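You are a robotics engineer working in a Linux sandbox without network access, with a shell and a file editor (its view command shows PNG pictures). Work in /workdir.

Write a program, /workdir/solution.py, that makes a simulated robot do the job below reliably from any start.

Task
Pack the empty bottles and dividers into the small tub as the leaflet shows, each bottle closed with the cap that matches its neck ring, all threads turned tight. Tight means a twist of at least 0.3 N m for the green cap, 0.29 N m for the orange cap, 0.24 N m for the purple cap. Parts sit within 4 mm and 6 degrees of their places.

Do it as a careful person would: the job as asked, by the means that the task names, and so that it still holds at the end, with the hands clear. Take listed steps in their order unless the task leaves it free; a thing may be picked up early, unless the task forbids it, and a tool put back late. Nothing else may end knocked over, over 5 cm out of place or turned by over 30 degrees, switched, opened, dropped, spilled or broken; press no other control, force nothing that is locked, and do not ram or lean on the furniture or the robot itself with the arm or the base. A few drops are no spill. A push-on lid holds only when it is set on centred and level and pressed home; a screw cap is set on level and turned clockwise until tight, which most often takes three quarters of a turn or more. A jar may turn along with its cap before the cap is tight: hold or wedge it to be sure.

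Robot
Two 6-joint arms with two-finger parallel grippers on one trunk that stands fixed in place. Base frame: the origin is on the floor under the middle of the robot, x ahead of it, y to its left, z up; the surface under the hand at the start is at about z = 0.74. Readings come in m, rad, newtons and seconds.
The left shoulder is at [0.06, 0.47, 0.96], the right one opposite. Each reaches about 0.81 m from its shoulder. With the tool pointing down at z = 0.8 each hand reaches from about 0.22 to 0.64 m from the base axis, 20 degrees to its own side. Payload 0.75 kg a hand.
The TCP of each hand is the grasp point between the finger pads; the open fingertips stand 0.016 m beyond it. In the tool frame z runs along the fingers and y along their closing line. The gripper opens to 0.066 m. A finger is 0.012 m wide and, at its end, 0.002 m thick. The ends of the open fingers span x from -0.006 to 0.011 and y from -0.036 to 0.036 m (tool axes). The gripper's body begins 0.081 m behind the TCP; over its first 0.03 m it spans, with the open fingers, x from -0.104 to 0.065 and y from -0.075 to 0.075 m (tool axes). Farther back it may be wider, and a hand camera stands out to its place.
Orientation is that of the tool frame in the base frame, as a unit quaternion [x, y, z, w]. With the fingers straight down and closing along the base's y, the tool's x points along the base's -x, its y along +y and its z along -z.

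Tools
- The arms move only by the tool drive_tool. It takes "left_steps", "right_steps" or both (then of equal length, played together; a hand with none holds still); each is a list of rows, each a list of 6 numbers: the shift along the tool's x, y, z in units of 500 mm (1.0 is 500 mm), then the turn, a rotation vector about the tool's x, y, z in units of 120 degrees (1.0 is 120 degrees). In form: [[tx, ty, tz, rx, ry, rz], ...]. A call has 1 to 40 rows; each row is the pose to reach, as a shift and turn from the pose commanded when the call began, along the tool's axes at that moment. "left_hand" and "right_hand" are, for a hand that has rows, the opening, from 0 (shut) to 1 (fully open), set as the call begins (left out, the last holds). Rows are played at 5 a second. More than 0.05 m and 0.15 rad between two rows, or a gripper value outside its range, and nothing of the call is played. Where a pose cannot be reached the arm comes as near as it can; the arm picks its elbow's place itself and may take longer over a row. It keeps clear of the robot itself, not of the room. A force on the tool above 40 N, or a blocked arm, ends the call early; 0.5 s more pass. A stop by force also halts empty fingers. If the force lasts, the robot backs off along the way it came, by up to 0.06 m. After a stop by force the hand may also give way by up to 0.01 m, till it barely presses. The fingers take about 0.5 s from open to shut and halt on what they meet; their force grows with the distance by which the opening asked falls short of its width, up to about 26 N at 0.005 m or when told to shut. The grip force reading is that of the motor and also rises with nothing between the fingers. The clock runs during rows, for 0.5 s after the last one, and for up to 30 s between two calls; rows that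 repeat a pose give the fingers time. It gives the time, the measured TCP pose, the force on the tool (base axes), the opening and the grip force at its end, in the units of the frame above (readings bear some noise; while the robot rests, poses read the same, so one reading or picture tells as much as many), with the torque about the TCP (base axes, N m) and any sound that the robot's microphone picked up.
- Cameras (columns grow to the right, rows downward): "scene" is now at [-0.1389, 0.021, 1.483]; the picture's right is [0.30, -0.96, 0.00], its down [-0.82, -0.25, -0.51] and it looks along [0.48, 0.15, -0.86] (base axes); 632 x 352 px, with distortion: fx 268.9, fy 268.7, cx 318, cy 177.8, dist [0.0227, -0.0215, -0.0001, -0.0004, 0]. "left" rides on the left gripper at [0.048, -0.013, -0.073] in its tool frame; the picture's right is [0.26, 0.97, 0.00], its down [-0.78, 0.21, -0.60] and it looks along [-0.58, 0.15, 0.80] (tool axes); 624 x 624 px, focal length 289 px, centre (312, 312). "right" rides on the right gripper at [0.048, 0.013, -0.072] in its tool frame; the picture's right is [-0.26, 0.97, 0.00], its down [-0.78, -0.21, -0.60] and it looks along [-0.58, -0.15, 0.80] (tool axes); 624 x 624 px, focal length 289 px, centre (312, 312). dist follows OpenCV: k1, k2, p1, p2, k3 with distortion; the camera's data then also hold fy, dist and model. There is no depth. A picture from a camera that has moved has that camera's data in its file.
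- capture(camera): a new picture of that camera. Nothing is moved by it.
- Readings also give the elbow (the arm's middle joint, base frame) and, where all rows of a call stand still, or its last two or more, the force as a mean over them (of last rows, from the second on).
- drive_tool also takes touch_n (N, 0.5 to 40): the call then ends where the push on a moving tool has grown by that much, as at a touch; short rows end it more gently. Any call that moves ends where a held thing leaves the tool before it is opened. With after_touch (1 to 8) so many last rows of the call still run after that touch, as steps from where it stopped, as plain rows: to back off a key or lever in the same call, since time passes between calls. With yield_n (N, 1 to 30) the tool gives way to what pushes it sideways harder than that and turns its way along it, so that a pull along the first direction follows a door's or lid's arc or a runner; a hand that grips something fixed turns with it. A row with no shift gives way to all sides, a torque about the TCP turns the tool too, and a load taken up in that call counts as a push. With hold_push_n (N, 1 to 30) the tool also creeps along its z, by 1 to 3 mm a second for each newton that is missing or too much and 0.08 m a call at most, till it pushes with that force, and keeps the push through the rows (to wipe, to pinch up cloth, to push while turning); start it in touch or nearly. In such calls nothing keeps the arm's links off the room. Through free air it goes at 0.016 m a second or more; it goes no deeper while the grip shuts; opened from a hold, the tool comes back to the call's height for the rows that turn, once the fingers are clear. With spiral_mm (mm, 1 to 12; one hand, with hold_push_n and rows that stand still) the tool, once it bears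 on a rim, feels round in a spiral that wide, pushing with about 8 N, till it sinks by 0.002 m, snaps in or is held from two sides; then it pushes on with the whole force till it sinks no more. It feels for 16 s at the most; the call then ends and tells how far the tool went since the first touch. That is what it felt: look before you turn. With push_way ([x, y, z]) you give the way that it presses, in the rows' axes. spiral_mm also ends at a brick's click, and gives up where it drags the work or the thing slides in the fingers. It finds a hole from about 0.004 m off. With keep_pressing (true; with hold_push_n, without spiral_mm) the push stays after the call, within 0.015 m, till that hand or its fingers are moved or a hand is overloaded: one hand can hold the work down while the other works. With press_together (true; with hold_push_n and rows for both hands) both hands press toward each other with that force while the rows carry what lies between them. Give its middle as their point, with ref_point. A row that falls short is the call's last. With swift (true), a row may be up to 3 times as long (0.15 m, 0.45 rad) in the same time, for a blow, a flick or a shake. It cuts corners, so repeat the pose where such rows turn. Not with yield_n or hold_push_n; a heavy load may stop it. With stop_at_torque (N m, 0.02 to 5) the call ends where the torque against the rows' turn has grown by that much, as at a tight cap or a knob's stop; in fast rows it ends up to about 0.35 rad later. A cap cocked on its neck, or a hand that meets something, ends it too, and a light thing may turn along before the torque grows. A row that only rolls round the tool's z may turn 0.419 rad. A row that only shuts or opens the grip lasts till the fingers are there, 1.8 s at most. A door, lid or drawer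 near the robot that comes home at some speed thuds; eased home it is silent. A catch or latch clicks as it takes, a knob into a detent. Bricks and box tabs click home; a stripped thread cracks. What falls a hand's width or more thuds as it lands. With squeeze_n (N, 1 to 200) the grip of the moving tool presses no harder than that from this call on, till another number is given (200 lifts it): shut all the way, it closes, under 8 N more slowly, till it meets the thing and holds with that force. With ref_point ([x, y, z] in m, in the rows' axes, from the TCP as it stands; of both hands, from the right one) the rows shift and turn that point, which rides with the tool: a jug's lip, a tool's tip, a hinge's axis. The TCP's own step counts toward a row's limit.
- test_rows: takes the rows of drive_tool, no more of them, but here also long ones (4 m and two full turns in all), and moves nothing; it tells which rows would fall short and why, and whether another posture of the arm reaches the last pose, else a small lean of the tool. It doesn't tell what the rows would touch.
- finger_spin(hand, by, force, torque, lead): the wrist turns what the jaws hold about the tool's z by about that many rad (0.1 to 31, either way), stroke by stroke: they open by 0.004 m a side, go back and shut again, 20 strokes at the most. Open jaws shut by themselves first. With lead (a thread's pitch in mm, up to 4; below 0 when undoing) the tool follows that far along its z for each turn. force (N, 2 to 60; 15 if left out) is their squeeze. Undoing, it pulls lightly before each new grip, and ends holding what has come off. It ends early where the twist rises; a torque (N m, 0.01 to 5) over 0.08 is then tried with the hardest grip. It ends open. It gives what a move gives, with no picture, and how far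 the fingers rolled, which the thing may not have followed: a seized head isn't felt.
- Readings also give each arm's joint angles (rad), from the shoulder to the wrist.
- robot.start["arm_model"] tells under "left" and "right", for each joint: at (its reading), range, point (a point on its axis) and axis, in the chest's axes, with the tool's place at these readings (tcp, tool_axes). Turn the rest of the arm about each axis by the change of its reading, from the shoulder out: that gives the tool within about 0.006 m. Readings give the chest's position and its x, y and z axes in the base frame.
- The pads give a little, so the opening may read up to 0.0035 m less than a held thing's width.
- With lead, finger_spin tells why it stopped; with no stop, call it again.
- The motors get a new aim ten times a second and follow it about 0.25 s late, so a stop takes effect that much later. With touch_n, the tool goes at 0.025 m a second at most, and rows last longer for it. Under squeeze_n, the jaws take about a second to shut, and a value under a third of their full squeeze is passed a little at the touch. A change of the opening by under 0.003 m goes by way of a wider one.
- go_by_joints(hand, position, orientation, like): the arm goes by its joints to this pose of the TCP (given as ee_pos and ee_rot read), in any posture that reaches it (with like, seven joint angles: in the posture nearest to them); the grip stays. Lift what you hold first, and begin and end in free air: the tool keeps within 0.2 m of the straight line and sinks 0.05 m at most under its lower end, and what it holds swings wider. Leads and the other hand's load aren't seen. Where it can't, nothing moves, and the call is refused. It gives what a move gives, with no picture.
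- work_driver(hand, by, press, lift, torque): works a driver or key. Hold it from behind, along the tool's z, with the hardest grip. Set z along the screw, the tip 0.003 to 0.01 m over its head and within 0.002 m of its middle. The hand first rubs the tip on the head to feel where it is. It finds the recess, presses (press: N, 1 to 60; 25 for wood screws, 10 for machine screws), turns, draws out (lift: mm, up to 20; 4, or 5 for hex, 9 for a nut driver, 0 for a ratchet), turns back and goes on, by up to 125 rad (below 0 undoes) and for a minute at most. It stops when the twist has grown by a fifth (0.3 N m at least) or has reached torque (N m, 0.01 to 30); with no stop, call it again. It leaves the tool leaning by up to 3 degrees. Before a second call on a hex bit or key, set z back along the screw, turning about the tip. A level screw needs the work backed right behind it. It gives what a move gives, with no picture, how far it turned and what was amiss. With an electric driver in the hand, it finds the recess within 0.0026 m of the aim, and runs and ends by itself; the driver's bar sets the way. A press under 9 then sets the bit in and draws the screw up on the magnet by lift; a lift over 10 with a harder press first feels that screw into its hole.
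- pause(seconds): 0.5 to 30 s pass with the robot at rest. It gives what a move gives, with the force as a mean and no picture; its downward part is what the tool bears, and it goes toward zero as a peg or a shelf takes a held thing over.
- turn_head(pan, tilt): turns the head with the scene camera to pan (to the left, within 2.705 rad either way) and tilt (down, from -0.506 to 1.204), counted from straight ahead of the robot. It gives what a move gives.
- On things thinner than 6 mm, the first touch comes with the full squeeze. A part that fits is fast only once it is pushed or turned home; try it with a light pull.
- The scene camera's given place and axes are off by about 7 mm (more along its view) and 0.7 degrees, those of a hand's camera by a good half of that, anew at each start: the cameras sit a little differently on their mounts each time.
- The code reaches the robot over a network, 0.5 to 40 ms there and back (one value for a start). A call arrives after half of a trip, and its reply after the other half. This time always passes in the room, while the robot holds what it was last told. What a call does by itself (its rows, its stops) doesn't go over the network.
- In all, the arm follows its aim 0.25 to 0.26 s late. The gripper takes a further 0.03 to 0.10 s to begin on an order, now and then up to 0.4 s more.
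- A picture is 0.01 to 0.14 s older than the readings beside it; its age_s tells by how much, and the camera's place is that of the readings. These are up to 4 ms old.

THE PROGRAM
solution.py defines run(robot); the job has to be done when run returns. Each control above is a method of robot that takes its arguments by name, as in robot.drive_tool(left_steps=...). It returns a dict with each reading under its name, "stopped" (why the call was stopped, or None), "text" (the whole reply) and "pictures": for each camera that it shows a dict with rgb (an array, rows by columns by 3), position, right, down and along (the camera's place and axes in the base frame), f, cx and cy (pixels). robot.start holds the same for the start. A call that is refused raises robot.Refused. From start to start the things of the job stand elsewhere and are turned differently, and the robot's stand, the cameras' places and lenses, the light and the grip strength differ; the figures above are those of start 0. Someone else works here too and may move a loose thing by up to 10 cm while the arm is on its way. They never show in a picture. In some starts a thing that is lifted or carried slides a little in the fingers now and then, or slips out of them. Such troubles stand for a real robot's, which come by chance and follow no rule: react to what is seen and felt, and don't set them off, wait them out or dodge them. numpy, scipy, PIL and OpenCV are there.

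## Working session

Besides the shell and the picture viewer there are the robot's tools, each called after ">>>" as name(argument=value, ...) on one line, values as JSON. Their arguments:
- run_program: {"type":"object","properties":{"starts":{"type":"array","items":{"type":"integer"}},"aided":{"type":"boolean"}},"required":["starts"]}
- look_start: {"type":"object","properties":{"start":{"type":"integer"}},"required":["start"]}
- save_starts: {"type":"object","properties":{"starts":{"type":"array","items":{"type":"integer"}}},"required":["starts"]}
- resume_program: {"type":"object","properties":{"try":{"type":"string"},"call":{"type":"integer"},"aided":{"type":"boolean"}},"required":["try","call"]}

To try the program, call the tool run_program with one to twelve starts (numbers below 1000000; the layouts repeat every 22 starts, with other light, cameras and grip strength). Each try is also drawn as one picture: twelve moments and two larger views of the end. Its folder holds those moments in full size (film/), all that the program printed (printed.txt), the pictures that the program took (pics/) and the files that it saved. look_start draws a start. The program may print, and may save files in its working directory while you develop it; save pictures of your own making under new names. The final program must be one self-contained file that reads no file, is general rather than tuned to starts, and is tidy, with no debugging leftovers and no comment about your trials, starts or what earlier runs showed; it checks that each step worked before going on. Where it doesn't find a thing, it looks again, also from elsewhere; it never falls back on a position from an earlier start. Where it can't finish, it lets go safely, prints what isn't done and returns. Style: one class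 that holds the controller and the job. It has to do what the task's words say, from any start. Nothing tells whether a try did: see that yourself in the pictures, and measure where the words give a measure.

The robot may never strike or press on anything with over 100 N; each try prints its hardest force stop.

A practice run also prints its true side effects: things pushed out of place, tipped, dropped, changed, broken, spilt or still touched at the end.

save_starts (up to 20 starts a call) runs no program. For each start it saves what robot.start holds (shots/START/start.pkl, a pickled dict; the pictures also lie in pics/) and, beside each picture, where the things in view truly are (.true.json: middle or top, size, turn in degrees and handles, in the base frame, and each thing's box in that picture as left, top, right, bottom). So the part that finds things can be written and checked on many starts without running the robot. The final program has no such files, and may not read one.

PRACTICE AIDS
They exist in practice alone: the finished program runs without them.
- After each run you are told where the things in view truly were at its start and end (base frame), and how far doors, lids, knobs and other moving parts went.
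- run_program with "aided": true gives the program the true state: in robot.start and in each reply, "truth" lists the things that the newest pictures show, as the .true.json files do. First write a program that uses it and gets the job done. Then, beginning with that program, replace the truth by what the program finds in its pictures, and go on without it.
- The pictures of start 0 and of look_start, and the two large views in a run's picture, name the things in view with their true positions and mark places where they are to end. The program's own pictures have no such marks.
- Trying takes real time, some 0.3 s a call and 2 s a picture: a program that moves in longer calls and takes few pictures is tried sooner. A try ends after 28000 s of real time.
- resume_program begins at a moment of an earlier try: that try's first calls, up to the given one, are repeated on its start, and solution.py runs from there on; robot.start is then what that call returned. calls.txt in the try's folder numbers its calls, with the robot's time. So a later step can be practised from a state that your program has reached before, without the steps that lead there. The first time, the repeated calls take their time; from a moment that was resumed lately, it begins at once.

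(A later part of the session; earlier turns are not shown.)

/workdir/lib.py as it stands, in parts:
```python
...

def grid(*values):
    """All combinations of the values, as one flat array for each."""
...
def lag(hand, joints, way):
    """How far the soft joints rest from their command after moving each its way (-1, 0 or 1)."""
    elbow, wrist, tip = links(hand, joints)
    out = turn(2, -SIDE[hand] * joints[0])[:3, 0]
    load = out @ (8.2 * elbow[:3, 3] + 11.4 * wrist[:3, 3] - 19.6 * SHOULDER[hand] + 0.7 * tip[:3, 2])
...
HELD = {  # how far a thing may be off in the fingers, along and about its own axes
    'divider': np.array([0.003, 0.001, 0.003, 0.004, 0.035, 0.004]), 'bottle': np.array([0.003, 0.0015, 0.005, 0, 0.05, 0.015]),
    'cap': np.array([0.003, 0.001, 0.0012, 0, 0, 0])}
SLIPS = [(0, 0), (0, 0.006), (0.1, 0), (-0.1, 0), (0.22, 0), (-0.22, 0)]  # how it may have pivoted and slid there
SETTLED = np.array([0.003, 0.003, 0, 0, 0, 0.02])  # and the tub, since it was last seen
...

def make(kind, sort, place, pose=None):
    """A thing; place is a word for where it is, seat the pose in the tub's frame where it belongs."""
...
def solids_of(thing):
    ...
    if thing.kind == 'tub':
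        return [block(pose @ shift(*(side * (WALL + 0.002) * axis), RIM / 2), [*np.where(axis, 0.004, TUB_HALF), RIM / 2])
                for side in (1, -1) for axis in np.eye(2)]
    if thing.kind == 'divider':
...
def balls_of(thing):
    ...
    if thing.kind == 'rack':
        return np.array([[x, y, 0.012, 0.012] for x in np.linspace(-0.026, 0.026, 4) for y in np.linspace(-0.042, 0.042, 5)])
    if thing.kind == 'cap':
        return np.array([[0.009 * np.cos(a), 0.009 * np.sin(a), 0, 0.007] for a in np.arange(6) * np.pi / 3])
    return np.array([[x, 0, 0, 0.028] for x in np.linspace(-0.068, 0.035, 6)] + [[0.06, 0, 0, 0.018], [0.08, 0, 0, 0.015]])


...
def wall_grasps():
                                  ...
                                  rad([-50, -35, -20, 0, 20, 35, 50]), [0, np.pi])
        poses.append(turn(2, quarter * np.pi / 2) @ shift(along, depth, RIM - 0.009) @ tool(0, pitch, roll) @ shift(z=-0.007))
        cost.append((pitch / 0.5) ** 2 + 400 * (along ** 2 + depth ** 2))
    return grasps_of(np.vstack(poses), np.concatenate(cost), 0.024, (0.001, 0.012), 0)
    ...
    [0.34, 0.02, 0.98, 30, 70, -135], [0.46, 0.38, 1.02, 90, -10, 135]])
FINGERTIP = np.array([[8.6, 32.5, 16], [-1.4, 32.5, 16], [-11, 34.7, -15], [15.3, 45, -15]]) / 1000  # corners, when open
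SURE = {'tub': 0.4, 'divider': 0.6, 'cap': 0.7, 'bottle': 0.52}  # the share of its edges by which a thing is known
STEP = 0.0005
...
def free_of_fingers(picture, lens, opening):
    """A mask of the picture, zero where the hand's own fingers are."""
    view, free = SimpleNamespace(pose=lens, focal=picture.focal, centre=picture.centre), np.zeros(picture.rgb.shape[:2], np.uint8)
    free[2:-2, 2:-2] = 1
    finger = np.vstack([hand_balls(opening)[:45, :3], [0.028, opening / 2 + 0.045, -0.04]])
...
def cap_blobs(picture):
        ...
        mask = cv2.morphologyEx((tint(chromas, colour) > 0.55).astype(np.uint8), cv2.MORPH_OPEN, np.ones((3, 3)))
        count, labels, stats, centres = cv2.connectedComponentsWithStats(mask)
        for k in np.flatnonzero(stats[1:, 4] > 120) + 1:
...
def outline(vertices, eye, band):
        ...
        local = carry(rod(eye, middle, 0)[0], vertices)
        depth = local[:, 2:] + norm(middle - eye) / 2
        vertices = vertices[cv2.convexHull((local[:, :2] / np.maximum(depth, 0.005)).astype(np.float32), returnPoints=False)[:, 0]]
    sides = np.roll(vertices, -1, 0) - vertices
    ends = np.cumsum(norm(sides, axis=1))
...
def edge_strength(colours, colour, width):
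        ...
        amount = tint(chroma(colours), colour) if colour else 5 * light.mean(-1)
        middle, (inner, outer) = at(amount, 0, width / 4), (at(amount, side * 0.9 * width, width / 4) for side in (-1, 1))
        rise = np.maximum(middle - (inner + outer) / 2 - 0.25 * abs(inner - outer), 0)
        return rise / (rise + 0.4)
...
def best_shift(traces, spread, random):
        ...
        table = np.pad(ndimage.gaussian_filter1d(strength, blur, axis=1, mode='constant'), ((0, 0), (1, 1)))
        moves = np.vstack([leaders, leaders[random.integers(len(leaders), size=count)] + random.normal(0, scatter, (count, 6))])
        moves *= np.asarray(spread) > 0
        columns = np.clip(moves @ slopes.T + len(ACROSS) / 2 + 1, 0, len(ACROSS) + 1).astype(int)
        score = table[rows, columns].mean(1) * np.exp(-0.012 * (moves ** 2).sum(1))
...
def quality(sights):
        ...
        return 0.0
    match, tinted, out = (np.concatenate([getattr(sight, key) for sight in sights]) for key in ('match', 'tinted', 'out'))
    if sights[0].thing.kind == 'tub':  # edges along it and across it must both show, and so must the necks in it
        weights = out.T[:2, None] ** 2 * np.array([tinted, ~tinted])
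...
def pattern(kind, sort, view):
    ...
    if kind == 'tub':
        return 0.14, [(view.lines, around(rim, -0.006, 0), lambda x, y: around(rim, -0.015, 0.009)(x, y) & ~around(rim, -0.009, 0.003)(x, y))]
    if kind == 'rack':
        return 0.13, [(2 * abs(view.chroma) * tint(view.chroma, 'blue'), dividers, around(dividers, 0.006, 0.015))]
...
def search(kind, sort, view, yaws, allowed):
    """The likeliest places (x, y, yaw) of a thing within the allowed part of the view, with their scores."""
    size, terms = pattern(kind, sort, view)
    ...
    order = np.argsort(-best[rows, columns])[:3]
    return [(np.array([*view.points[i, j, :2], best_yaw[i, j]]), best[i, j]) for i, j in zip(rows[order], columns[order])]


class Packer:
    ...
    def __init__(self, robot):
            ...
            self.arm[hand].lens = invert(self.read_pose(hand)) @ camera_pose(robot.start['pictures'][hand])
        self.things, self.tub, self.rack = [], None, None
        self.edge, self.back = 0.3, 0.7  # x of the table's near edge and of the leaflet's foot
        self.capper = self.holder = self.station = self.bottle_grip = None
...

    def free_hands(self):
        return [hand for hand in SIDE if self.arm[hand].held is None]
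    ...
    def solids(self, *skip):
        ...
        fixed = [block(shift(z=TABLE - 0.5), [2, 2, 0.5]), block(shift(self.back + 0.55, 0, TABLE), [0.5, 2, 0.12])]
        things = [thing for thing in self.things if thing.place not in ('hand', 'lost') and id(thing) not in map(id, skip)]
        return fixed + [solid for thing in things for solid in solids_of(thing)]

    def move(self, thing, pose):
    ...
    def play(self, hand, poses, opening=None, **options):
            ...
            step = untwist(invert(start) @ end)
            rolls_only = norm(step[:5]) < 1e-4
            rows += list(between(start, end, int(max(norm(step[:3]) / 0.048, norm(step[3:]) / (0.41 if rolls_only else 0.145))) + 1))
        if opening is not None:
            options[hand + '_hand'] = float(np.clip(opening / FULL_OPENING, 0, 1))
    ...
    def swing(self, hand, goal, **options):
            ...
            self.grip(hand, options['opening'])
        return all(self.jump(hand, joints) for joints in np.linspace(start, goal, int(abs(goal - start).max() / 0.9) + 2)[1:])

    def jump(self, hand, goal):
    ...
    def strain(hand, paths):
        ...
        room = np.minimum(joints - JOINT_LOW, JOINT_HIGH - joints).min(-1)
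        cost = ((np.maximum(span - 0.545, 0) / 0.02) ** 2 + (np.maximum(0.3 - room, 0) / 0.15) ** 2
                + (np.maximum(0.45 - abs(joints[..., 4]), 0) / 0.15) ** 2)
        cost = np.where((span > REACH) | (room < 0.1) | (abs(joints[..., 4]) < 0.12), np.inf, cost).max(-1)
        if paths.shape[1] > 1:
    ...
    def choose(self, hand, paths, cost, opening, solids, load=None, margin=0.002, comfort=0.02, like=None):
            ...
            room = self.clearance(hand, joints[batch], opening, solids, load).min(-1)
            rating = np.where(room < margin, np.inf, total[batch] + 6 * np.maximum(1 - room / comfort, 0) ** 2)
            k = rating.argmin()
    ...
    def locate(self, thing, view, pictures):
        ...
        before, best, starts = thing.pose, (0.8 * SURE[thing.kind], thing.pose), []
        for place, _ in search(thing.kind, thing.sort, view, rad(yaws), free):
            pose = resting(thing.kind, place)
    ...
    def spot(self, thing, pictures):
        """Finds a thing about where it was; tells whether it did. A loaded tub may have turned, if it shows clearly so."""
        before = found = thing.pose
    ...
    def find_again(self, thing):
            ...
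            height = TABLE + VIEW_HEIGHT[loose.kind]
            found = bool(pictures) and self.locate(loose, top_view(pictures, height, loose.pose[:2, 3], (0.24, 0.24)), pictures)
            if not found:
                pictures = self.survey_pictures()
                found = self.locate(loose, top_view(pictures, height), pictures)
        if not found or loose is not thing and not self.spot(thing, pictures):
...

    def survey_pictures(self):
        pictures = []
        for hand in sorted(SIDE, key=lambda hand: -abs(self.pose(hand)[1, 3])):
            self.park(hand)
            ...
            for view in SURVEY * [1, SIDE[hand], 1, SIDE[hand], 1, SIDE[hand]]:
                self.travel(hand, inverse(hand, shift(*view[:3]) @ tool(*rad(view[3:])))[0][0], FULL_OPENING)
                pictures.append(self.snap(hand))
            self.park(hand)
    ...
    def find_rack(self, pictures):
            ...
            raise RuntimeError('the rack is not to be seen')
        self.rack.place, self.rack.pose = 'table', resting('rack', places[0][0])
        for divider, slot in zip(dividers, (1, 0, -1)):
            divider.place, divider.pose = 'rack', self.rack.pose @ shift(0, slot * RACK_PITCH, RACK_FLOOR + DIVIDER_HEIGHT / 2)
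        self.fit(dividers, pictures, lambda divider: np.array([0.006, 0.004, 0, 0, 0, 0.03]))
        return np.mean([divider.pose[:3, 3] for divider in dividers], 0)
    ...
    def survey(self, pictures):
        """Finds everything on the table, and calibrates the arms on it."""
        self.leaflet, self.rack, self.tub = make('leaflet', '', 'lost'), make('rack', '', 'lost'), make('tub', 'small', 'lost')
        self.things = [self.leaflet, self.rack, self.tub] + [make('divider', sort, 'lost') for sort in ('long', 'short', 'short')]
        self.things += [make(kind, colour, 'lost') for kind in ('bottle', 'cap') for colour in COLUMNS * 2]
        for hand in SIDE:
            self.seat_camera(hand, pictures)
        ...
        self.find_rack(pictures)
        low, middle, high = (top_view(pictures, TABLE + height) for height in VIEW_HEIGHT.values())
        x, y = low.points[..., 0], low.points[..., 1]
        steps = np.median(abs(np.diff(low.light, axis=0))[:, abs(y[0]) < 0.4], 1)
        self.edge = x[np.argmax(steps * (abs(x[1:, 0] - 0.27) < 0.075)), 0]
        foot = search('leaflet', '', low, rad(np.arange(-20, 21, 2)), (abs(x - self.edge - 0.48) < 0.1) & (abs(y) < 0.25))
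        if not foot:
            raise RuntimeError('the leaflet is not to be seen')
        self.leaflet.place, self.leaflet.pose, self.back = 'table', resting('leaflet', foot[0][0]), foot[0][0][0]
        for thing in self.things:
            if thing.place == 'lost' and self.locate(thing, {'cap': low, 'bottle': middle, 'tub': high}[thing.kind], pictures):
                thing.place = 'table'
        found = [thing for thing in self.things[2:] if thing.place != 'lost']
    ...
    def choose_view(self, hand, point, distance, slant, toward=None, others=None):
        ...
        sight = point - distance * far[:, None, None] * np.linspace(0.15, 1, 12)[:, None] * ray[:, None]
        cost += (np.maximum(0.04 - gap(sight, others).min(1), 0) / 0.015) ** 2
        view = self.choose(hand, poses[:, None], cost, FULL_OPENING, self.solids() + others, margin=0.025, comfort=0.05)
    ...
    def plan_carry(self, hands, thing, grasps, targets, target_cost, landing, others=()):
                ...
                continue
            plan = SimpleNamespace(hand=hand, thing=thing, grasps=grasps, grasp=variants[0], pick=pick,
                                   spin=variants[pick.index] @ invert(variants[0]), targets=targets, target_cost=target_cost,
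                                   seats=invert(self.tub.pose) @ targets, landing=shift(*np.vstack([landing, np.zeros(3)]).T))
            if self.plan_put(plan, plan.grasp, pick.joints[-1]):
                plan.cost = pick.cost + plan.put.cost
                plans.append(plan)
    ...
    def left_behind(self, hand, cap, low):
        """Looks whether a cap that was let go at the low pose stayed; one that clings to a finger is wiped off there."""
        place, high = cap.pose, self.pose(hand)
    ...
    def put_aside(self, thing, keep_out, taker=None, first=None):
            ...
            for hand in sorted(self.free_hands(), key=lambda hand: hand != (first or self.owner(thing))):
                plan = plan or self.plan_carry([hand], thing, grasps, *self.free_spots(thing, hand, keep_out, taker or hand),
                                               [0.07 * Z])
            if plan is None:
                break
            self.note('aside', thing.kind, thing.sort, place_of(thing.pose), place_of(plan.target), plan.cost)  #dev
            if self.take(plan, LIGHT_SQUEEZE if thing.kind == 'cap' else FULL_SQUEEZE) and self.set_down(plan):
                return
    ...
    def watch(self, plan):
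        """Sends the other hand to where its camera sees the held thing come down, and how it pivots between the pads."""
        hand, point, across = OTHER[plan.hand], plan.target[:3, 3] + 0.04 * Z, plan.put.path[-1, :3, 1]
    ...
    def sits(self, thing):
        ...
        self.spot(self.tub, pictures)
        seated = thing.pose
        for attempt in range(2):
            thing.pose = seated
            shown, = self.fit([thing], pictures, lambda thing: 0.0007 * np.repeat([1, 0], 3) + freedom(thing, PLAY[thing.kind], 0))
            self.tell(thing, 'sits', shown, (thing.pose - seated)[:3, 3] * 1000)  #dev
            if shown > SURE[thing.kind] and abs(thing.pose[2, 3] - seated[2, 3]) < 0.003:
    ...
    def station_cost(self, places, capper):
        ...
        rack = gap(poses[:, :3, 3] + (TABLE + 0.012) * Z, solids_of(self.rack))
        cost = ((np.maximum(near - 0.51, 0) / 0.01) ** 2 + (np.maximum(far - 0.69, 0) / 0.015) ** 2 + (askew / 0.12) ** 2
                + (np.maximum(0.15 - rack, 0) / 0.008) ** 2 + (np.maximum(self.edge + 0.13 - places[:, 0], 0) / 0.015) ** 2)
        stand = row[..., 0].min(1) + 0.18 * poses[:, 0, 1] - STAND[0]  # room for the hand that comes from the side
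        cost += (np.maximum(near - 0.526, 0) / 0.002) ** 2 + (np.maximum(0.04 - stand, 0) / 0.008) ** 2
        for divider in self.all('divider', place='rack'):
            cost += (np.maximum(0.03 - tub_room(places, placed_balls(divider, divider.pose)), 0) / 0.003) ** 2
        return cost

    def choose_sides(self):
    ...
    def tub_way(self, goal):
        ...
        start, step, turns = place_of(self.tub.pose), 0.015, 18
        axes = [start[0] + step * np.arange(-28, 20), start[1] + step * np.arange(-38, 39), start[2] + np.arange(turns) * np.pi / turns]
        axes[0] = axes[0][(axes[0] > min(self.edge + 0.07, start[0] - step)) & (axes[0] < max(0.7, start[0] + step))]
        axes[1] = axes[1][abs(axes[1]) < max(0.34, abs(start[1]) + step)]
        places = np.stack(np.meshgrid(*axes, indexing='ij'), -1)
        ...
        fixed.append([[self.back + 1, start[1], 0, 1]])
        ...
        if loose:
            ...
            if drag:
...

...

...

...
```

```bash
cd /workdir && cat > /tmp/e4.py <<'E'
exec(open('/tmp/ed.py').read())
sub('b_things.py',"""0.004, 0.035, 0.004]), 'bottle': np.array([0.003, 0.0015, 0.005, 0, 0.05, 0.015]),
    'cap'""","""0.004, 0.035, 0.004]),
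    'bottle': np.array([0.003, 0.0015, 0.005, 0, 0.05, 0.015]),
    'cap'""")
sub('b_things.py',"""        return [block(pose @ shift(*(side * (WALL + 0.002) * axis), RIM / 2), [*np.where(axis, 0.004, TUB_HALF), RIM / 2])
""","""        return [block(pose @ shift(*side * (WALL + 0.002) * axis, RIM / 2), [*np.where(axis, 0.004, TUB_HALF), RIM / 2])
""")
sub('b_things.py',"""        return np.array([[x, y, 0.012, 0.012] for x in np.linspace(-0.026, 0.026, 4) for y in np.linspace(-0.042, 0.042, 5)])
""","""        return np.stack(grid(np.linspace(-0.026, 0.026, 4), np.linspace(-0.042, 0.042, 5), 0.012, 0.012), -1)
""")
sub('b_things.py',"""    return np.array([[x, 0, 0, 0.028] for x in np.linspace(-0.068, 0.035, 6)] + [[0.06, 0, 0, 0.018], [0.08, 0, 0, 0.015]])
""","""    body = [[x, 0, 0, 0.028] for x in np.linspace(-0.068, 0.035, 6)]
    return np.array(body + [[0.06, 0, 0, 0.018], [0.08, 0, 0, 0.015]])
""")
sub('b_things.py',"""        poses.append(turn(2, quarter * np.pi / 2) @ shift(along, depth, RIM - 0.009) @ tool(0, pitch, roll) @ shift(z=-0.007))
""","""        pinch = turn(2, quarter * np.pi / 2) @ shift(along, depth, RIM - 0.009)
        poses.append(pinch @ tool(0, pitch, roll) @ shift(z=-0.007))
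""")
sub('c_pictures.py',"""FINGERTIP = np.array([[8.6, 32.5, 16], [-1.4, 32.5, 16], [-11, 34.7, -15], [15.3, 45, -15]]) / 1000  # corners, when open
""","""FINGERTIP = 0.001 * np.array([  # the corners of an open finger's end, in the tool frame
    [8.6, 32.5, 16], [-1.4, 32.5, 16], [-11, 34.7, -15], [15.3, 45, -15]])
""")
sub('c_pictures.py',"""    view, free = SimpleNamespace(pose=lens, focal=picture.focal, centre=picture.centre), np.zeros(picture.rgb.shape[:2], np.uint8)
""","""    view = SimpleNamespace(pose=lens, focal=picture.focal, centre=picture.centre)
    free = np.zeros(picture.rgb.shape[:2], np.uint8)
""")
sub('c_pictures.py',"        count, labels, stats, centres","        _, labels, stats, centres")
sub('c_pictures.py',"""        depth = local[:, 2:] + norm(middle - eye) / 2
        vertices = vertices[cv2.convexHull((local[:, :2] / np.maximum(depth, 0.005)).astype(np.float32), returnPoints=False)[:, 0]]
""","""        seen = local[:, :2] / np.maximum(local[:, 2:] + norm(middle - eye) / 2, 0.005)
        vertices = vertices[cv2.convexHull(seen.astype(np.float32), returnPoints=False)[:, 0]]
""")
sub('c_pictures.py',"""        middle, (inner, outer) = at(amount, 0, width / 4), (at(amount, side * 0.9 * width, width / 4) for side in (-1, 1))
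""","""        inner, middle, outer = (at(amount, side * 0.9 * width, width / 4) for side in (-1, 0, 1))
""")
sub('c_pictures.py',"""        moves = np.vstack([leaders, leaders[random.integers(len(leaders), size=count)] + random.normal(0, scatter, (count, 6))])
        moves *= np.asarray(spread) > 0
""","""        others = leaders[random.integers(len(leaders), size=count)] + random.normal(0, scatter, (count, 6))
        moves = np.vstack([leaders, others]) * (np.asarray(spread) > 0)
""")
sub('c_pictures.py',"""    match, tinted, out = (np.concatenate([getattr(sight, key) for sight in sights]) for key in ('match', 'tinted', 'out'))
""","""    match, tinted, out = map(np.concatenate, zip(*[(sight.match, sight.tinted, sight.out) for sight in sights]))
""")
sub('d_search.py',"""        return 0.14, [(view.lines, around(rim, -0.006, 0), lambda x, y: around(rim, -0.015, 0.009)(x, y) & ~around(rim, -0.009, 0.003)(x, y))]
""","""        wide, narrow = around(rim, -0.015, 0.009), around(rim, -0.009, 0.003)
        return 0.14, [(view.lines, around(rim, -0.006, 0), lambda x, y: wide(x, y) & ~narrow(x, y))]
""")
sub('d_search.py',"""    return [(np.array([*view.points[i, j, :2], best_yaw[i, j]]), best[i, j]) for i, j in zip(rows[order], columns[order])]
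""","""    return [np.r_[view.points[i, j, :2], best_yaw[i, j]] for i, j in zip(rows[order], columns[order])]
""")
sub('d_search.py',"within the allowed part of the view, with their scores.","within the allowed part of the view, the best one first.")
sub('n_seeing.py',"for place, _ in search(","for place in search(")
sub('n_seeing.py',"resting('rack', places[0][0])","resting('rack', places[0])")
sub('n_seeing.py',"""        foot = search('leaflet', '', low, rad(np.arange(-20, 21, 2)), (abs(x - self.edge - 0.48) < 0.1) & (abs(y) < 0.25))
""","""        behind = (abs(x - self.edge - 0.48) < 0.1) & (abs(y) < 0.25)
        foot = search('leaflet', '', low, rad(np.arange(-20, 21, 2)), behind)
""")
sub('n_seeing.py',"resting('leaflet', foot[0][0]), foot[0][0][0]","resting('leaflet', foot[0]), foot[0][0]")
sub('k_class.py',"""        things = [thing for thing in self.things if thing.place not in ('hand', 'lost') and id(thing) not in map(id, skip)]
        return fixed + [solid for thing in things for solid in solids_of(thing)]
""","""        things = [thing for thing in self.things if id(thing) not in map(id, skip)]
        return fixed + [solid for thing in things if thing.place not in ('hand', 'lost') for solid in solids_of(thing)]
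""")
sub('m_motion.py',"""            rolls_only = norm(step[:5]) < 1e-4
            rows += list(between(start, end, int(max(norm(step[:3]) / 0.048, norm(step[3:]) / (0.41 if rolls_only else 0.145))) + 1))
""","""            most_turn = 0.41 if norm(step[:5]) < 1e-4 else 0.145  # a row that only rolls may turn farther
            rows += list(between(start, end, int(max(norm(step[:3]) / 0.048, norm(step[3:]) / most_turn)) + 1))
""")
sub('m_motion.py',"""        return all(self.jump(hand, joints) for joints in np.linspace(start, goal, int(abs(goal - start).max() / 0.9) + 2)[1:])
""","""        stages = np.linspace(start, goal, int(abs(goal - start).max() / 0.9) + 2)[1:]
        return all(self.jump(hand, joints) for joints in stages)
""")
sub('m_motion.py',"""        elbow, wrist, tip = links(hand, joints)
        balls = hand_balls""","""        elbow, _, tip = links(hand, joints)
        balls = hand_balls""")
sub('n_seeing.py','''"""Finds a thing about where it was; tells whether it did. A loaded tub may have turned, if it shows clearly so."""''',
 '''"""Finds a thing about where it was, a loaded tub also if it has clearly turned; tells whether it did."""''')
sub('n_seeing.py',"""            found = bool(pictures) and self.locate(loose, top_view(pictures, height, loose.pose[:2, 3], (0.24, 0.24)), pictures)
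            if not found:
                pictures = self.survey_pictures()
""","""            if pictures:
                found = self.locate(loose, top_view(pictures, height, loose.pose[:2, 3], (0.24, 0.24)), pictures)
            if not found:
                pictures = self.survey_pictures(rise=0.03)
""")
sub('n_seeing.py',"""    def survey_pictures(self):
        pictures = []
""","""    def survey_pictures(self, rise=0.0):
        \"\"\"Pictures of the whole table, by each free hand in turn.\"\"\"
        pictures = []
""")
sub('n_seeing.py',"""                self.travel(hand, inverse(hand, shift(*view[:3]) @ tool(*rad(view[3:])))[0][0], FULL_OPENING)
""","""                self.travel(hand, inverse(hand, shift(*view[:3] + rise * Z) @ tool(*rad(view[3:])))[0][0], FULL_OPENING)
""")
sub('n_seeing.py',"""            divider.place, divider.pose = 'rack', self.rack.pose @ shift(0, slot * RACK_PITCH, RACK_FLOOR + DIVIDER_HEIGHT / 2)
""","""            divider.place = 'rack'
            divider.pose = self.rack.pose @ shift(0, slot * RACK_PITCH, RACK_FLOOR + DIVIDER_HEIGHT / 2)
""")
sub('n_seeing.py',"""        self.leaflet, self.rack, self.tub = make('leaflet', '', 'lost'), make('rack', '', 'lost'), make('tub', 'small', 'lost')
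        self.things = [self.leaflet, self.rack, self.tub] + [make('divider', sort, 'lost') for sort in ('long', 'short', 'short')]
        self.things += [make(kind, colour, 'lost') for kind in ('bottle', 'cap') for colour in COLUMNS * 2]
""","""        leaflet, self.rack, self.tub = self.things[:3]
""")
sub('n_seeing.py',"self.leaflet.place, self.leaflet.pose, self.back =","leaflet.place, leaflet.pose, self.back =")
sub('k_class.py',"""        self.things, self.tub, self.rack = [], None, None
""","""        self.rack, self.tub = make('rack', 'wooden'), make('tub', 'small')
        self.things = [make('leaflet', 'standing'), self.rack, self.tub]
        self.things += [make('divider', sort) for sort in ('long', 'short', 'short')]
        self.things += [make(kind, colour) for kind in ('bottle', 'cap') for colour in COLUMNS * 2]
""")
sub('n_seeing.py',"""        leaflet, self.rack, self.tub = self.things[:3]
""","")
sub('n_seeing.py',"        leaflet.place, leaflet.pose, self.back =","        leaflet, = self.all('leaflet')\n        leaflet.place, leaflet.pose, self.back =")
sub('b_things.py',"def make(kind, sort, place, pose=None):","def make(kind, sort, place='lost', pose=None):")
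sub('n_seeing.py',"""        for thing in self.things:
            if thing.place == 'lost' and self.locate(thing, {'cap': low, 'bottle': middle, 'tub': high}[thing.kind], pictures):
""","""        for thing in self.things:
            if thing.place == 'lost' and self.locate(thing, views[thing.kind], pictures):
""")
sub('n_seeing.py',"""        low, middle, high = (top_view(pictures, TABLE + height) for height in VIEW_HEIGHT.values())
""","""        views = {kind: top_view(pictures, TABLE + height) for kind, height in VIEW_HEIGHT.items()}
        low = views['cap']
""")
sub('p_handling.py',"""            plan = SimpleNamespace(hand=hand, thing=thing, grasps=grasps, grasp=variants[0], pick=pick,
                                   spin=variants[pick.index] @ invert(variants[0]), targets=targets, target_cost=target_cost,
                                   seats=invert(self.tub.pose) @ targets, landing=shift(*np.vstack([landing, np.zeros(3)]).T))
""","""            plan = SimpleNamespace(
                hand=hand, thing=thing, grasps=grasps, grasp=variants[0], pick=pick,
                spin=variants[pick.index] @ invert(variants[0]), targets=targets, target_cost=target_cost,
                seats=invert(self.tub.pose) @ targets, landing=shift(*np.vstack([landing, np.zeros(3)]).T))
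""")
sub('p_handling.py',"Looks whether a cap that was let go at the low pose stayed; one that clings to a finger is wiped off there.","Looks whether a cap that was let go at the low pose stayed; one that clings to a finger is wiped off.")
sub('p_handling.py',"""                plan = plan or self.plan_carry([hand], thing, grasps, *self.free_spots(thing, hand, keep_out, taker or hand),
                                               [0.07 * Z])
""","""                if plan is None:
                    spots, cost = self.free_spots(thing, hand, keep_out, taker or hand)
                    plan = self.plan_carry([hand], thing, grasps, spots, cost, [0.07 * Z])
""")
sub('p_handling.py',"Sends the other hand to where its camera sees the held thing come down, and how it pivots between the pads.","Sends the other hand to where its camera sees the held thing come down, and how it sits in the pads.")
sub('p_handling.py',"""        seated = thing.pose
        for attempt in range(2):
            thing.pose = seated
            shown, = self.fit([thing], pictures, lambda thing: 0.0007 * np.repeat([1, 0], 3) + freedom(thing, PLAY[thing.kind], 0))
""","""        seated, spread = thing.pose, np.repeat([0.0007, 0], 3) + freedom(thing, PLAY[thing.kind], 0)
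        for attempt in range(2):
            thing.pose = seated
            shown, = self.fit([thing], pictures, lambda _: spread)
""")
sub('q_tub.py',"""        cost = ((np.maximum(near - 0.51, 0) / 0.01) ** 2 + (np.maximum(far - 0.69, 0) / 0.015) ** 2 + (askew / 0.12) ** 2
                + (np.maximum(0.15 - rack, 0) / 0.008) ** 2 + (np.maximum(self.edge + 0.13 - places[:, 0], 0) / 0.015) ** 2)
        stand = row[..., 0].min(1) + 0.18 * poses[:, 0, 1] - STAND[0]  # room for the hand that comes from the side
        cost += (np.maximum(near - 0.526, 0) / 0.002) ** 2 + (np.maximum(0.04 - stand, 0) / 0.008) ** 2
        for divider in self.all('divider', place='rack'):
            cost += (np.maximum(0.03 - tub_room(places, placed_balls(divider, divider.pose)), 0) / 0.003) ** 2
""","""        stand = row[..., 0].min(1) + 0.18 * poses[:, 0, 1] - STAND[0]  # room for the hand that comes from the side
        cost = ((askew / 0.12) ** 2 + excess(near, 0.51, 0.01) + excess(near, 0.526, 0.002) + excess(far, 0.69, 0.015)
                + excess(0.15, rack, 0.008) + excess(0.04, stand, 0.008) + excess(0.13, places[:, 0] - self.edge, 0.015))
        for divider in self.all('divider', place='rack'):
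            cost += excess(0.03, tub_room(places, placed_balls(divider, divider.pose)), 0.003)
""".replace("cost = ((askew / 0.12) ** 2 + excess(near, 0.51, 0.01) + excess(near, 0.526, 0.002) + excess(far, 0.69, 0.015)\n                + excess(0.15, rack, 0.008) + excess(0.04, stand, 0.008) + excess(0.13, places[:, 0] - self.edge, 0.015))",
 "cost = (askew / 0.12) ** 2 + excess(near, 0.51, 0.01) + excess(near, 0.526, 0.002) + excess(far, 0.69, 0.015)\n        cost += excess(0.15, rack, 0.008) + excess(0.04, stand, 0.008) + excess(0.13, places[:, 0] - self.edge, 0.015)"))
sub('a_geometry.py',"""def grid(*values):""",'''def excess(value, limit, scale):
    """A cost that grows as the value passes the limit."""
    return (np.maximum(value - limit, 0) / scale) ** 2


def grid(*values):''')
sub('m_motion.py',"""        cost = ((np.maximum(span - 0.545, 0) / 0.02) ** 2 + (np.maximum(0.3 - room, 0) / 0.15) ** 2
                + (np.maximum(0.45 - abs(joints[..., 4]), 0) / 0.15) ** 2)
""","""        cost = excess(span, 0.545, 0.02) + excess(0.3, room, 0.15) + excess(0.45, abs(joints[..., 4]), 0.15)
""")
sub('m_motion.py',"6 * np.maximum(1 - room / comfort, 0) ** 2","6 * excess(comfort, room, comfort)")
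sub('n_seeing.py',"(np.maximum(0.04 - gap(sight, others).min(1), 0) / 0.015) ** 2","excess(0.04, gap(sight, others).min(1), 0.015)")
sub('q_tub.py',"1 + (np.maximum(0.03 - tub_room(places, np.vstack(fixed)), 0) / 0.005) ** 2","1 + excess(0.03, tub_room(places, np.vstack(fixed)), 0.005)")
sub('q_tub.py',"""        axes = [start[0] + step * np.arange(-28, 20), start[1] + step * np.arange(-38, 39), start[2] + np.arange(turns) * np.pi / turns]
        axes[0] = axes[0][(axes[0] > min(self.edge + 0.07, start[0] - step)) & (axes[0] < max(0.7, start[0] + step))]
        axes[1] = axes[1][abs(axes[1]) < max(0.34, abs(start[1]) + step)]
        places = np.stack(np.meshgrid(*axes, indexing='ij'), -1)
""","""        x, y = start[0] + step * np.arange(-28, 20), start[1] + step * np.arange(-38, 39)
        x = x[(x > min(self.edge + 0.07, start[0] - step)) & (x < max(0.7, start[0] + step))]
        y = y[abs(y) < max(0.34, abs(start[1]) + step)]
        places = np.stack(np.meshgrid(x, y, start[2] + np.arange(turns) * np.pi / turns, indexing='ij'), -1)
""")
sub('q_tub.py',"""for thing in self.all('bottle', place='table') + self.all('cap', place='table')]
""","""for thing in self.loose()]
""")
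sub('q_tub.py',"""        for thing in sorted(self.all('bottle', place='table') + self.all('cap', place='table'),
                            key=lambda thing: (thing.kind != 'bottle', -abs(thing.pose[1, 3]))):
""","""        for thing in sorted(self.loose(), key=lambda thing: (thing.kind != 'bottle', -abs(thing.pose[1, 3]))):
""")
sub('k_class.py',"""    def free_hands(self):""",'''    def loose(self):
        """The bottles and caps that lie on the table."""
        return self.all('bottle', place='table') + self.all('cap', place='table')

    def free_hands(self):''')
sub('q_tub.py',"""        graph = sparse.csr_matrix((np.concatenate(lengths), (np.concatenate(tails), np.concatenate(heads))), (toll.size,) * 2)
        first, last = (index.flat[(norm(places[..., :2] - end[:2], axis=-1) + abs(wrap(places[..., 2] - end[2], np.pi))).argmin()]
                       for end in (start, goal))
""","""        tails, heads, lengths = map(np.concatenate, (tails, heads, lengths))
        graph = sparse.csr_matrix((lengths, (tails, heads)), (toll.size,) * 2)
        first, last = ((norm(places[..., :2] - end[:2], axis=-1) + abs(wrap(places[..., 2] - end[2], np.pi))).argmin()
                       for end in (start, goal))
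""")
sub('q_tub.py',"""        inside = gap(carry(poses[:, 0], balls[:, :3]), [solid for thing in cargo for solid in solids_of(thing)]) - balls[:, 3]
        cost = np.where(inside.min(1) > 0.002, grasps.cost, np.inf)
""","""        inside = gap(carry(poses[:, 0], balls[:, :3]), [solid for thing in cargo for solid in solids_of(thing)])
        cost = np.where((inside - balls[:, 3]).min(1) > 0.002, grasps.cost, np.inf)
""")
sub('q_tub.py',"""            options = [self.choose(hand, paths[:, :count + 1], cost, grasps.opening, solids) for hand in self.free_hands()]
""","""            options = [self.choose(hand, paths[:, :count + 1], cost, grasps.opening, solids)
                       for hand in self.free_hands()]
""")
sub('q_tub.py',"""        paddle = self.choose(self.capper, paths, 0, PADDLE_WIDTH, []) or self.choose(self.holder, paths, 0, PADDLE_WIDTH, [])
""","""        paddle = (self.choose(self.capper, paths, 0, PADDLE_WIDTH, [])
                  or self.choose(self.holder, paths, 0, PADDLE_WIDTH, []))
""")
sub('r_dividers.py',"""        targets = self.tub.pose @ flat(slot * RIB, 0, abs(slot) * np.pi / 2 + np.array([0, np.pi]), FLOOR + DIVIDER_HEIGHT / 2)
""","""        yaws = abs(slot) * np.pi / 2 + np.array([0, np.pi])
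        targets = self.tub.pose @ flat(slot * RIB, 0, yaws, FLOOR + DIVIDER_HEIGHT / 2)
""")
sub('s_bottles.py',"""        return next((bottle for bottle in self.all('bottle', sort=colour, place='tub') if bottle.seat[1, 3] * row > 0), None)
""","""        packed = self.all('bottle', sort=colour, place='tub')
        return next((bottle for bottle in packed if bottle.seat[1, 3] * row > 0), None)
""")
sub('t_caps.py',"Brings the held cap just over the neck; returns the tool's pose for setting it on, None if one of them is gone.","Brings the held cap just over the neck; returns the tool's pose for setting it on, None if either is gone.")
sub('t_caps.py',"Takes a new, square grip of the cap on the bottle, with the wrist wound like this; tells whether it has it.","Takes a new, square grip of the cap on the bottle, with the wrist wound so; tells whether it has it.")
sub('u_finish.py',"Looks at the packed tub from several sides; returns each cap that shows, with the way to the middle of its cell.","Looks at the packed tub from several sides; returns each cap that shows and its way to its cell's middle.")
sub('u_finish.py',"""        shown = self.fit([self.tub] + caps, pictures, lambda thing: SETTLED if thing is self.tub else [0.003, 0.003, 0.001, 0, 0, 0])
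""","""        shown = self.fit([self.tub] + caps, pictures,
                         lambda thing: SETTLED if thing is self.tub else [0.003, 0.003, 0.001, 0, 0, 0])
""")
sub('u_finish.py',"The bottles have play in their cells: those off the middle are set right. Tells whether all are seen there.","Bottles have play in their cells: sets those off the middle right; tells whether all are seen there.")
s=open('src/u_finish.py').read()
a=s.index('    def give_up'); b=s.index('    def report')
s=s[:a]+'''    def give_up(self):
        """Lays down what the hands hold, where there is most room."""
        for hand, arm in self.arm.items():
            if self.holds(hand):
                spots = np.stack(grid(np.arange(self.edge + 0.1, self.back - 0.1, 0.02),
                                      SIDE[hand] * np.arange(0.1, 0.5, 0.02), TABLE + 0.02), -1)
                spots = spots[norm((spots - SHOULDER[hand])[:, :2], axis=1) < 0.48]
                pose = shift(*spots[gap(spots, self.solids()[1:]).argmax()]) @ tool(0)
                lowest = min(*carry(pose, arm.load[:, :3])[:, 2] - arm.load[:, 3], pose[2, 3] - 0.016)
                pose = shift(z=TABLE - lowest) @ pose
                self.travel(hand, inverse(hand, shift(z=0.12) @ pose)[0][0])
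                self.glide(hand, pose, step=0.012)
                self.let_go(hand, FULL_OPENING)

'''+s[b:]
open('src/u_finish.py','w').write(s)
sub('u_finish.py',"""        self.survey(self.survey_pictures())
""","""        try:
            self.survey(self.survey_pictures())
        except RuntimeError:
            self.survey(self.survey_pictures(rise=0.03))
""")
sub('u_finish.py',"""        except (RuntimeError, self.robot.Refused) as trouble:
""","""        except Exception as trouble:  # whatever it is, the hands have to let go
""")
E
cp -r src v/src_034a; python3 /tmp/e4.py && python3 build.py final && python3 lint.py solution.py | head -4 | cut -c1-200; awk 'length($0)>120 {print FNR": "$0}' solution.py; python3 build.py dev t/full.py; python3 - <<'E'
from lib import *
for rise in (0,0.03):
    P=np.array([shift(*v[:3]+rise*Z)@tool(*rad(v[3:])) for v in SURVEY]); q,span=inverse('left',P)
    print(span.round(3),np.minimum(q[0]-JOINT_LOW,JOINT_HIGH-q[0]).min(1).round(2),q[0,:,4].round(2))
E
cat sv2.py
```

```text
once: ['__init__']
no doc: ['invert', 'untwist', 'wrap', 'heading', 'forward', 'nearest_joints', 'rod', 'mouth', 'solids_of', 'placed_balls', 'body_grasps', 'neck_grasps', 'cap_grasps', 'camera_pose', 'unit', 'project',
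undefined: set()
[0.425 0.349 0.316 0.511 0.53  0.436 0.432 0.543 0.548 0.563 0.479] [0.86 1.   0.34 0.51 0.85 0.44 0.77 0.45 0.32 0.38 0.75] [1.34 1.01 0.59 1.3  1.33 1.76 1.43 1.75 1.88 1.78 1.45]
[0.435 0.371 0.335 0.526 0.545 0.452 0.45  0.555 0.562 0.569 0.495] [0.82 0.96 0.2  0.54 0.78 0.34 0.67 0.36 0.23 0.39 0.66] [1.38 1.08 0.66 1.39 1.42 1.86 1.53 1.84 1.97 1.81 1.54]
from sv import *
import time
# survey on recorded pictures: agreement of the two arms and error against the truth
for f in sys.argv[1:]:
    b,P=survey_pics(f); L=[]; b.note=lambda *a: L.append(a); t0=time.process_time()
    try: b.survey(P)
    except Exception as e: print(f,'FAIL',repr(e)); continue
    s=int(f.split('start')[1])%22; T=true_things(s); E={}
    for t in b.things[2:]:
        if t.place=='lost': E.setdefault('lost',[]).append(1); continue
        u=min([u for u in T if (u.kind,u.sort)==(t.kind,t.sort)],key=lambda u:norm(u.pose[:2,3]-t.pose[:2,3])); E.setdefault(t.kind,[]).append((t.pose-u.pose)[:2,3]*1000)
    D=[]
    for h in SIDE:
        p0=b.tub.pose; q=b.fit([b.tub],[p for p in P if p.hand==h],lambda t:freedom(t,0.01,0.05)); D.append((b.tub.pose[:2,3]*1000,q[0])); b.tub.pose=p0
    print(f,'join',[a[1][:2].round(0) for a in L if a[0]=='join'][0],'rack q',np.array([min(a[2]) for a in L if a[0]=='rack']).round(2),'tub L-R',(D[0][0]-D[1][0]).round(1),np.array([D[0][1],D[1][1]]).round(2),
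          'err tub',E.get('tub',[np.zeros(2)])[0].round(0),'caps max %.0f'%norm(E['cap'],axis=1).max(),'lost' in E and 'LOST' or '','%.0fs'%(time.process_time()-t0),flush=True)
```

```bash
cd /workdir && ls && wc -l src/*.py solution.py && cat pt.sh && cat sv2.py
```

```text
b2.py
base.py
boxfit.py
build.py
ca.py
cl.py
crop.py
cs.py
cw.py
dbg.py
design.py
dv.py
e1.py
e10.py
e2.py
e3.py
e4.py
e5.py
e6.py
e7.py
e8.py
e9.py
ev.py
ev2.py
ev3.py
ev4.py
ev5.py
fin.py
g1.py
g2.py
g3.py
g4.py
g5.py
g6.py
g7.py
g8.py
g9.py
h1.py
ib.py
ib2.py
ins.py
kin.py
lay.py
lf.py
lf2.py
lg.sh
lib.py
lint.py
mem.py
mont.py
mv.py
pics
plan_test.py
pt.sh
pv.py
rnd.py
rp.py
runs
sfm.py
sfm0.pkl
sfm9.pkl
shots
sl.py
solution.py
sp.py
src
st.py
st2.py
st3.py
start0
sv.py
sv2.py
t
tg.py
tr.py
v
v1.py
v2.py
v3.py
v4.py
v5.py
   184 src/a_geometry.py
   163 src/b_things.py
   240 src/c_pictures.py
    81 src/d_search.py
    44 src/k_class.py
   271 src/m_motion.py
   320 src/n_seeing.py
   293 src/p_handling.py
   170 src/q_tub.py
    34 src/r_dividers.py
    29 src/s_bottles.py
   211 src/t_caps.py
   114 src/u_finish.py
    73 src/z_dev.py
     2 src/z_run.py
  2248 solution.py
  4477 total
(OMP_NUM_THREADS=1 python3 plan_test.py "${2:-range(11)}" "$(cat $1)" > v/pa.txt 2>&1 &
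OMP_NUM_THREADS=1 python3 plan_test.py "${3:-range(11,22)}" "$(cat $1)" > v/pb.txt 2>&1; wait); cat v/pa.txt v/pb.txt
from sv import *
import time
# survey on recorded pictures: agreement of the two arms and error against the truth
for f in sys.argv[1:]:
    b,P=survey_pics(f); L=[]; b.note=lambda *a: L.append(a); t0=time.process_time()
    try: b.survey(P)
    except Exception as e: print(f,'FAIL',repr(e)); continue
    s=int(f.split('start')[1])%22; T=true_things(s); E={}
    for t in b.things[2:]:
        if t.place=='lost': E.setdefault('lost',[]).append(1); continue
        u=min([u for u in T if (u.kind,u.sort)==(t.kind,t.sort)],key=lambda u:norm(u.pose[:2,3]-t.pose[:2,3])); E.setdefault(t.kind,[]).append((t.pose-u.pose)[:2,3]*1000)
    D=[]
    for h in SIDE:
        p0=b.tub.pose; q=b.fit([b.tub],[p for p in P if p.hand==h],lambda t:freedom(t,0.01,0.05)); D.append((b.tub.pose[:2,3]*1000,q[0])); b.tub.pose=p0
    print(f,'join',[a[1][:2].round(0) for a in L if a[0]=='join'][0],'rack q',np.array([min(a[2]) for a in L if a[0]=='rack']).round(2),'tub L-R',(D[0][0]-D[1][0]).round(1),np.array([D[0][1],D[1][1]]).round(2),
          'err tub',E.get('tub',[np.zeros(2)])[0].round(0),'caps max %.0f'%norm(E['cap'],axis=1).max(),'lost' in E and 'LOST' or '','%.0fs'%(time.process_time()-t0),flush=True)
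```

```bash
cd /workdir && python3 build.py dev t/full.py && (time bash pt.sh t/p6.py) 2>&1 | tail -30 | cut -c1-200; cat sv.py
```

```text
  asides 9 drags 1 [] holds 3.9
9 right [ 0.38   -0.175   0.4538] calls 469 t 1014 cpu 8 
  asides 9 drags 1 [] holds 3.9
10 right [ 0.38   -0.175   0.4538] calls 473 t 1023 cpu 11 
  asides 10 drags 1 [] holds 4.5
11 right [ 0.38   -0.195   0.4014] calls 480 t 1042 cpu 11 
  asides 11 drags 1 [] holds 3.8
12 right [ 0.38   -0.175   0.4538] calls 499 t 1070 cpu 9 
  asides 9 drags 1 ["5 -0.001 ['put_aside', 'take', 'take']"] holds 3.9
13 left [0.38   0.175  2.6878] calls 473 t 1000 cpu 10 
  asides 9 drags 1 ["3 -0.0 ['take', 'take', 'park']"] holds 3.7
14 left [0.41   0.18   2.6354] calls 475 t 1030 cpu 9 
  asides 9 drags 1 [] holds 3.9
15 left [0.38   0.175  2.6878] calls 469 t 1002 cpu 8 
  asides 11 drags 1 [] holds 3.9
16 right [ 0.38   -0.175   0.4538] calls 506 t 1087 cpu 9 
  asides 9 drags 1 ["5 -0.003 ['pick_up_bottle', 'take', 'take']"] holds 3.8
17 right [ 0.385  -0.175   0.4538] calls 493 t 1077 cpu 9 
  asides 11 drags 2 [] holds 3.4
18 right [ 0.405  -0.18    0.5061] calls 523 t 1135 cpu 10 
  asides 10 drags 1 [] holds 3.9
19 left [0.38   0.175  2.6878] calls 477 t 1039 cpu 9 
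  asides 10 drags 1 [] holds 3.1
20 right [ 0.395  -0.175   0.5061] calls 510 t 1100 cpu 11 
  asides 8 drags 1 [] holds 6.8
21 left [0.37   0.185  2.7402] calls 466 t 1005 cpu 8 

real	1m57.899s
user	3m38.569s
sys	0m1.803s
# offline replay of the survey of a run folder
from rp import *
import os
def pic(path):
    d=json.load(open(path)); d['rgb']=cv2.imread(path[:-4]+'png')[...,::-1].copy()
    return {k:np.array(v) if isinstance(v,list) else v for k,v in d.items()}
class Rep:
    Refused=Exception
    def capture(r,camera): return dict(pictures={camera:r.pic})
def survey_pics(folder,cls=Quiet):
    r=Rep(); r.start=pickle.load(open('/workdir/shots/0/start.pkl','rb')); b=cls(r); P=[]
    files=[f for f in sorted(glob.glob(f'/workdir/runs/{folder}/pics/*.json')) if not os.path.basename(f).startswith('000')][:22]
    park={h:inverse(h,shift(0.27,0.5*SIDE[h],1.04)@tool(0.35*SIDE[h],0.1))[0][0] for h in SIDE}
    for k,f in enumerate(files):
        h='left' if 'left' in os.path.basename(f) else 'right'; r.pic=pic(f); view=SURVEY[k%11]*[1,SIDE[h],1,SIDE[h],1,SIDE[h]]
        q=nearest_joints(h,camera_pose(r.pic)@invert(b.arm[h].lens),inverse(h,shift(*view[:3])@tool(*rad(view[3:])))[0][0])
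        b.state=dict(r.start)
        for hh,qq in((h,q),(OTHER[h],park[OTHER[h]])): b.state[hh+'_joint angles']=np.insert(qq,2,0)
        P.append(b.snap(h))
    return b,P
def first_truth(folder):
    with open(f'/workdir/runs/{folder}/fits.pkl','rb') as f: return pickle.load(f)['truth']
if __name__=='__main__':
    f=sys.argv[1]; b,P=survey_pics(f)
    for h in SIDE: b.seat_camera(h,P)
    b.balance(P)
    for k,p in enumerate(P): print(k+1,p.hand,[(c[0],(cap_place(p,ray)[:2]*1000).round().astype(int).tolist()) for c,ray in cap_blobs(p)])
    b.calibrate(P)
    print({h:np.degrees(b.arm[h].offset).round(2) for h in SIDE})
    for k,p in enumerate(P): print(k+1,p.hand,[(c[0],(cap_place(p,ray)[:2]*1000).round().astype(int).tolist()) for c,ray in cap_blobs(p)])
    cp=pickle.load(open(f'runs/{f}/cp_survey.pkl','rb')); print({h:np.degrees(cp['arm'][h].offset).round(2) for h in SIDE})
```

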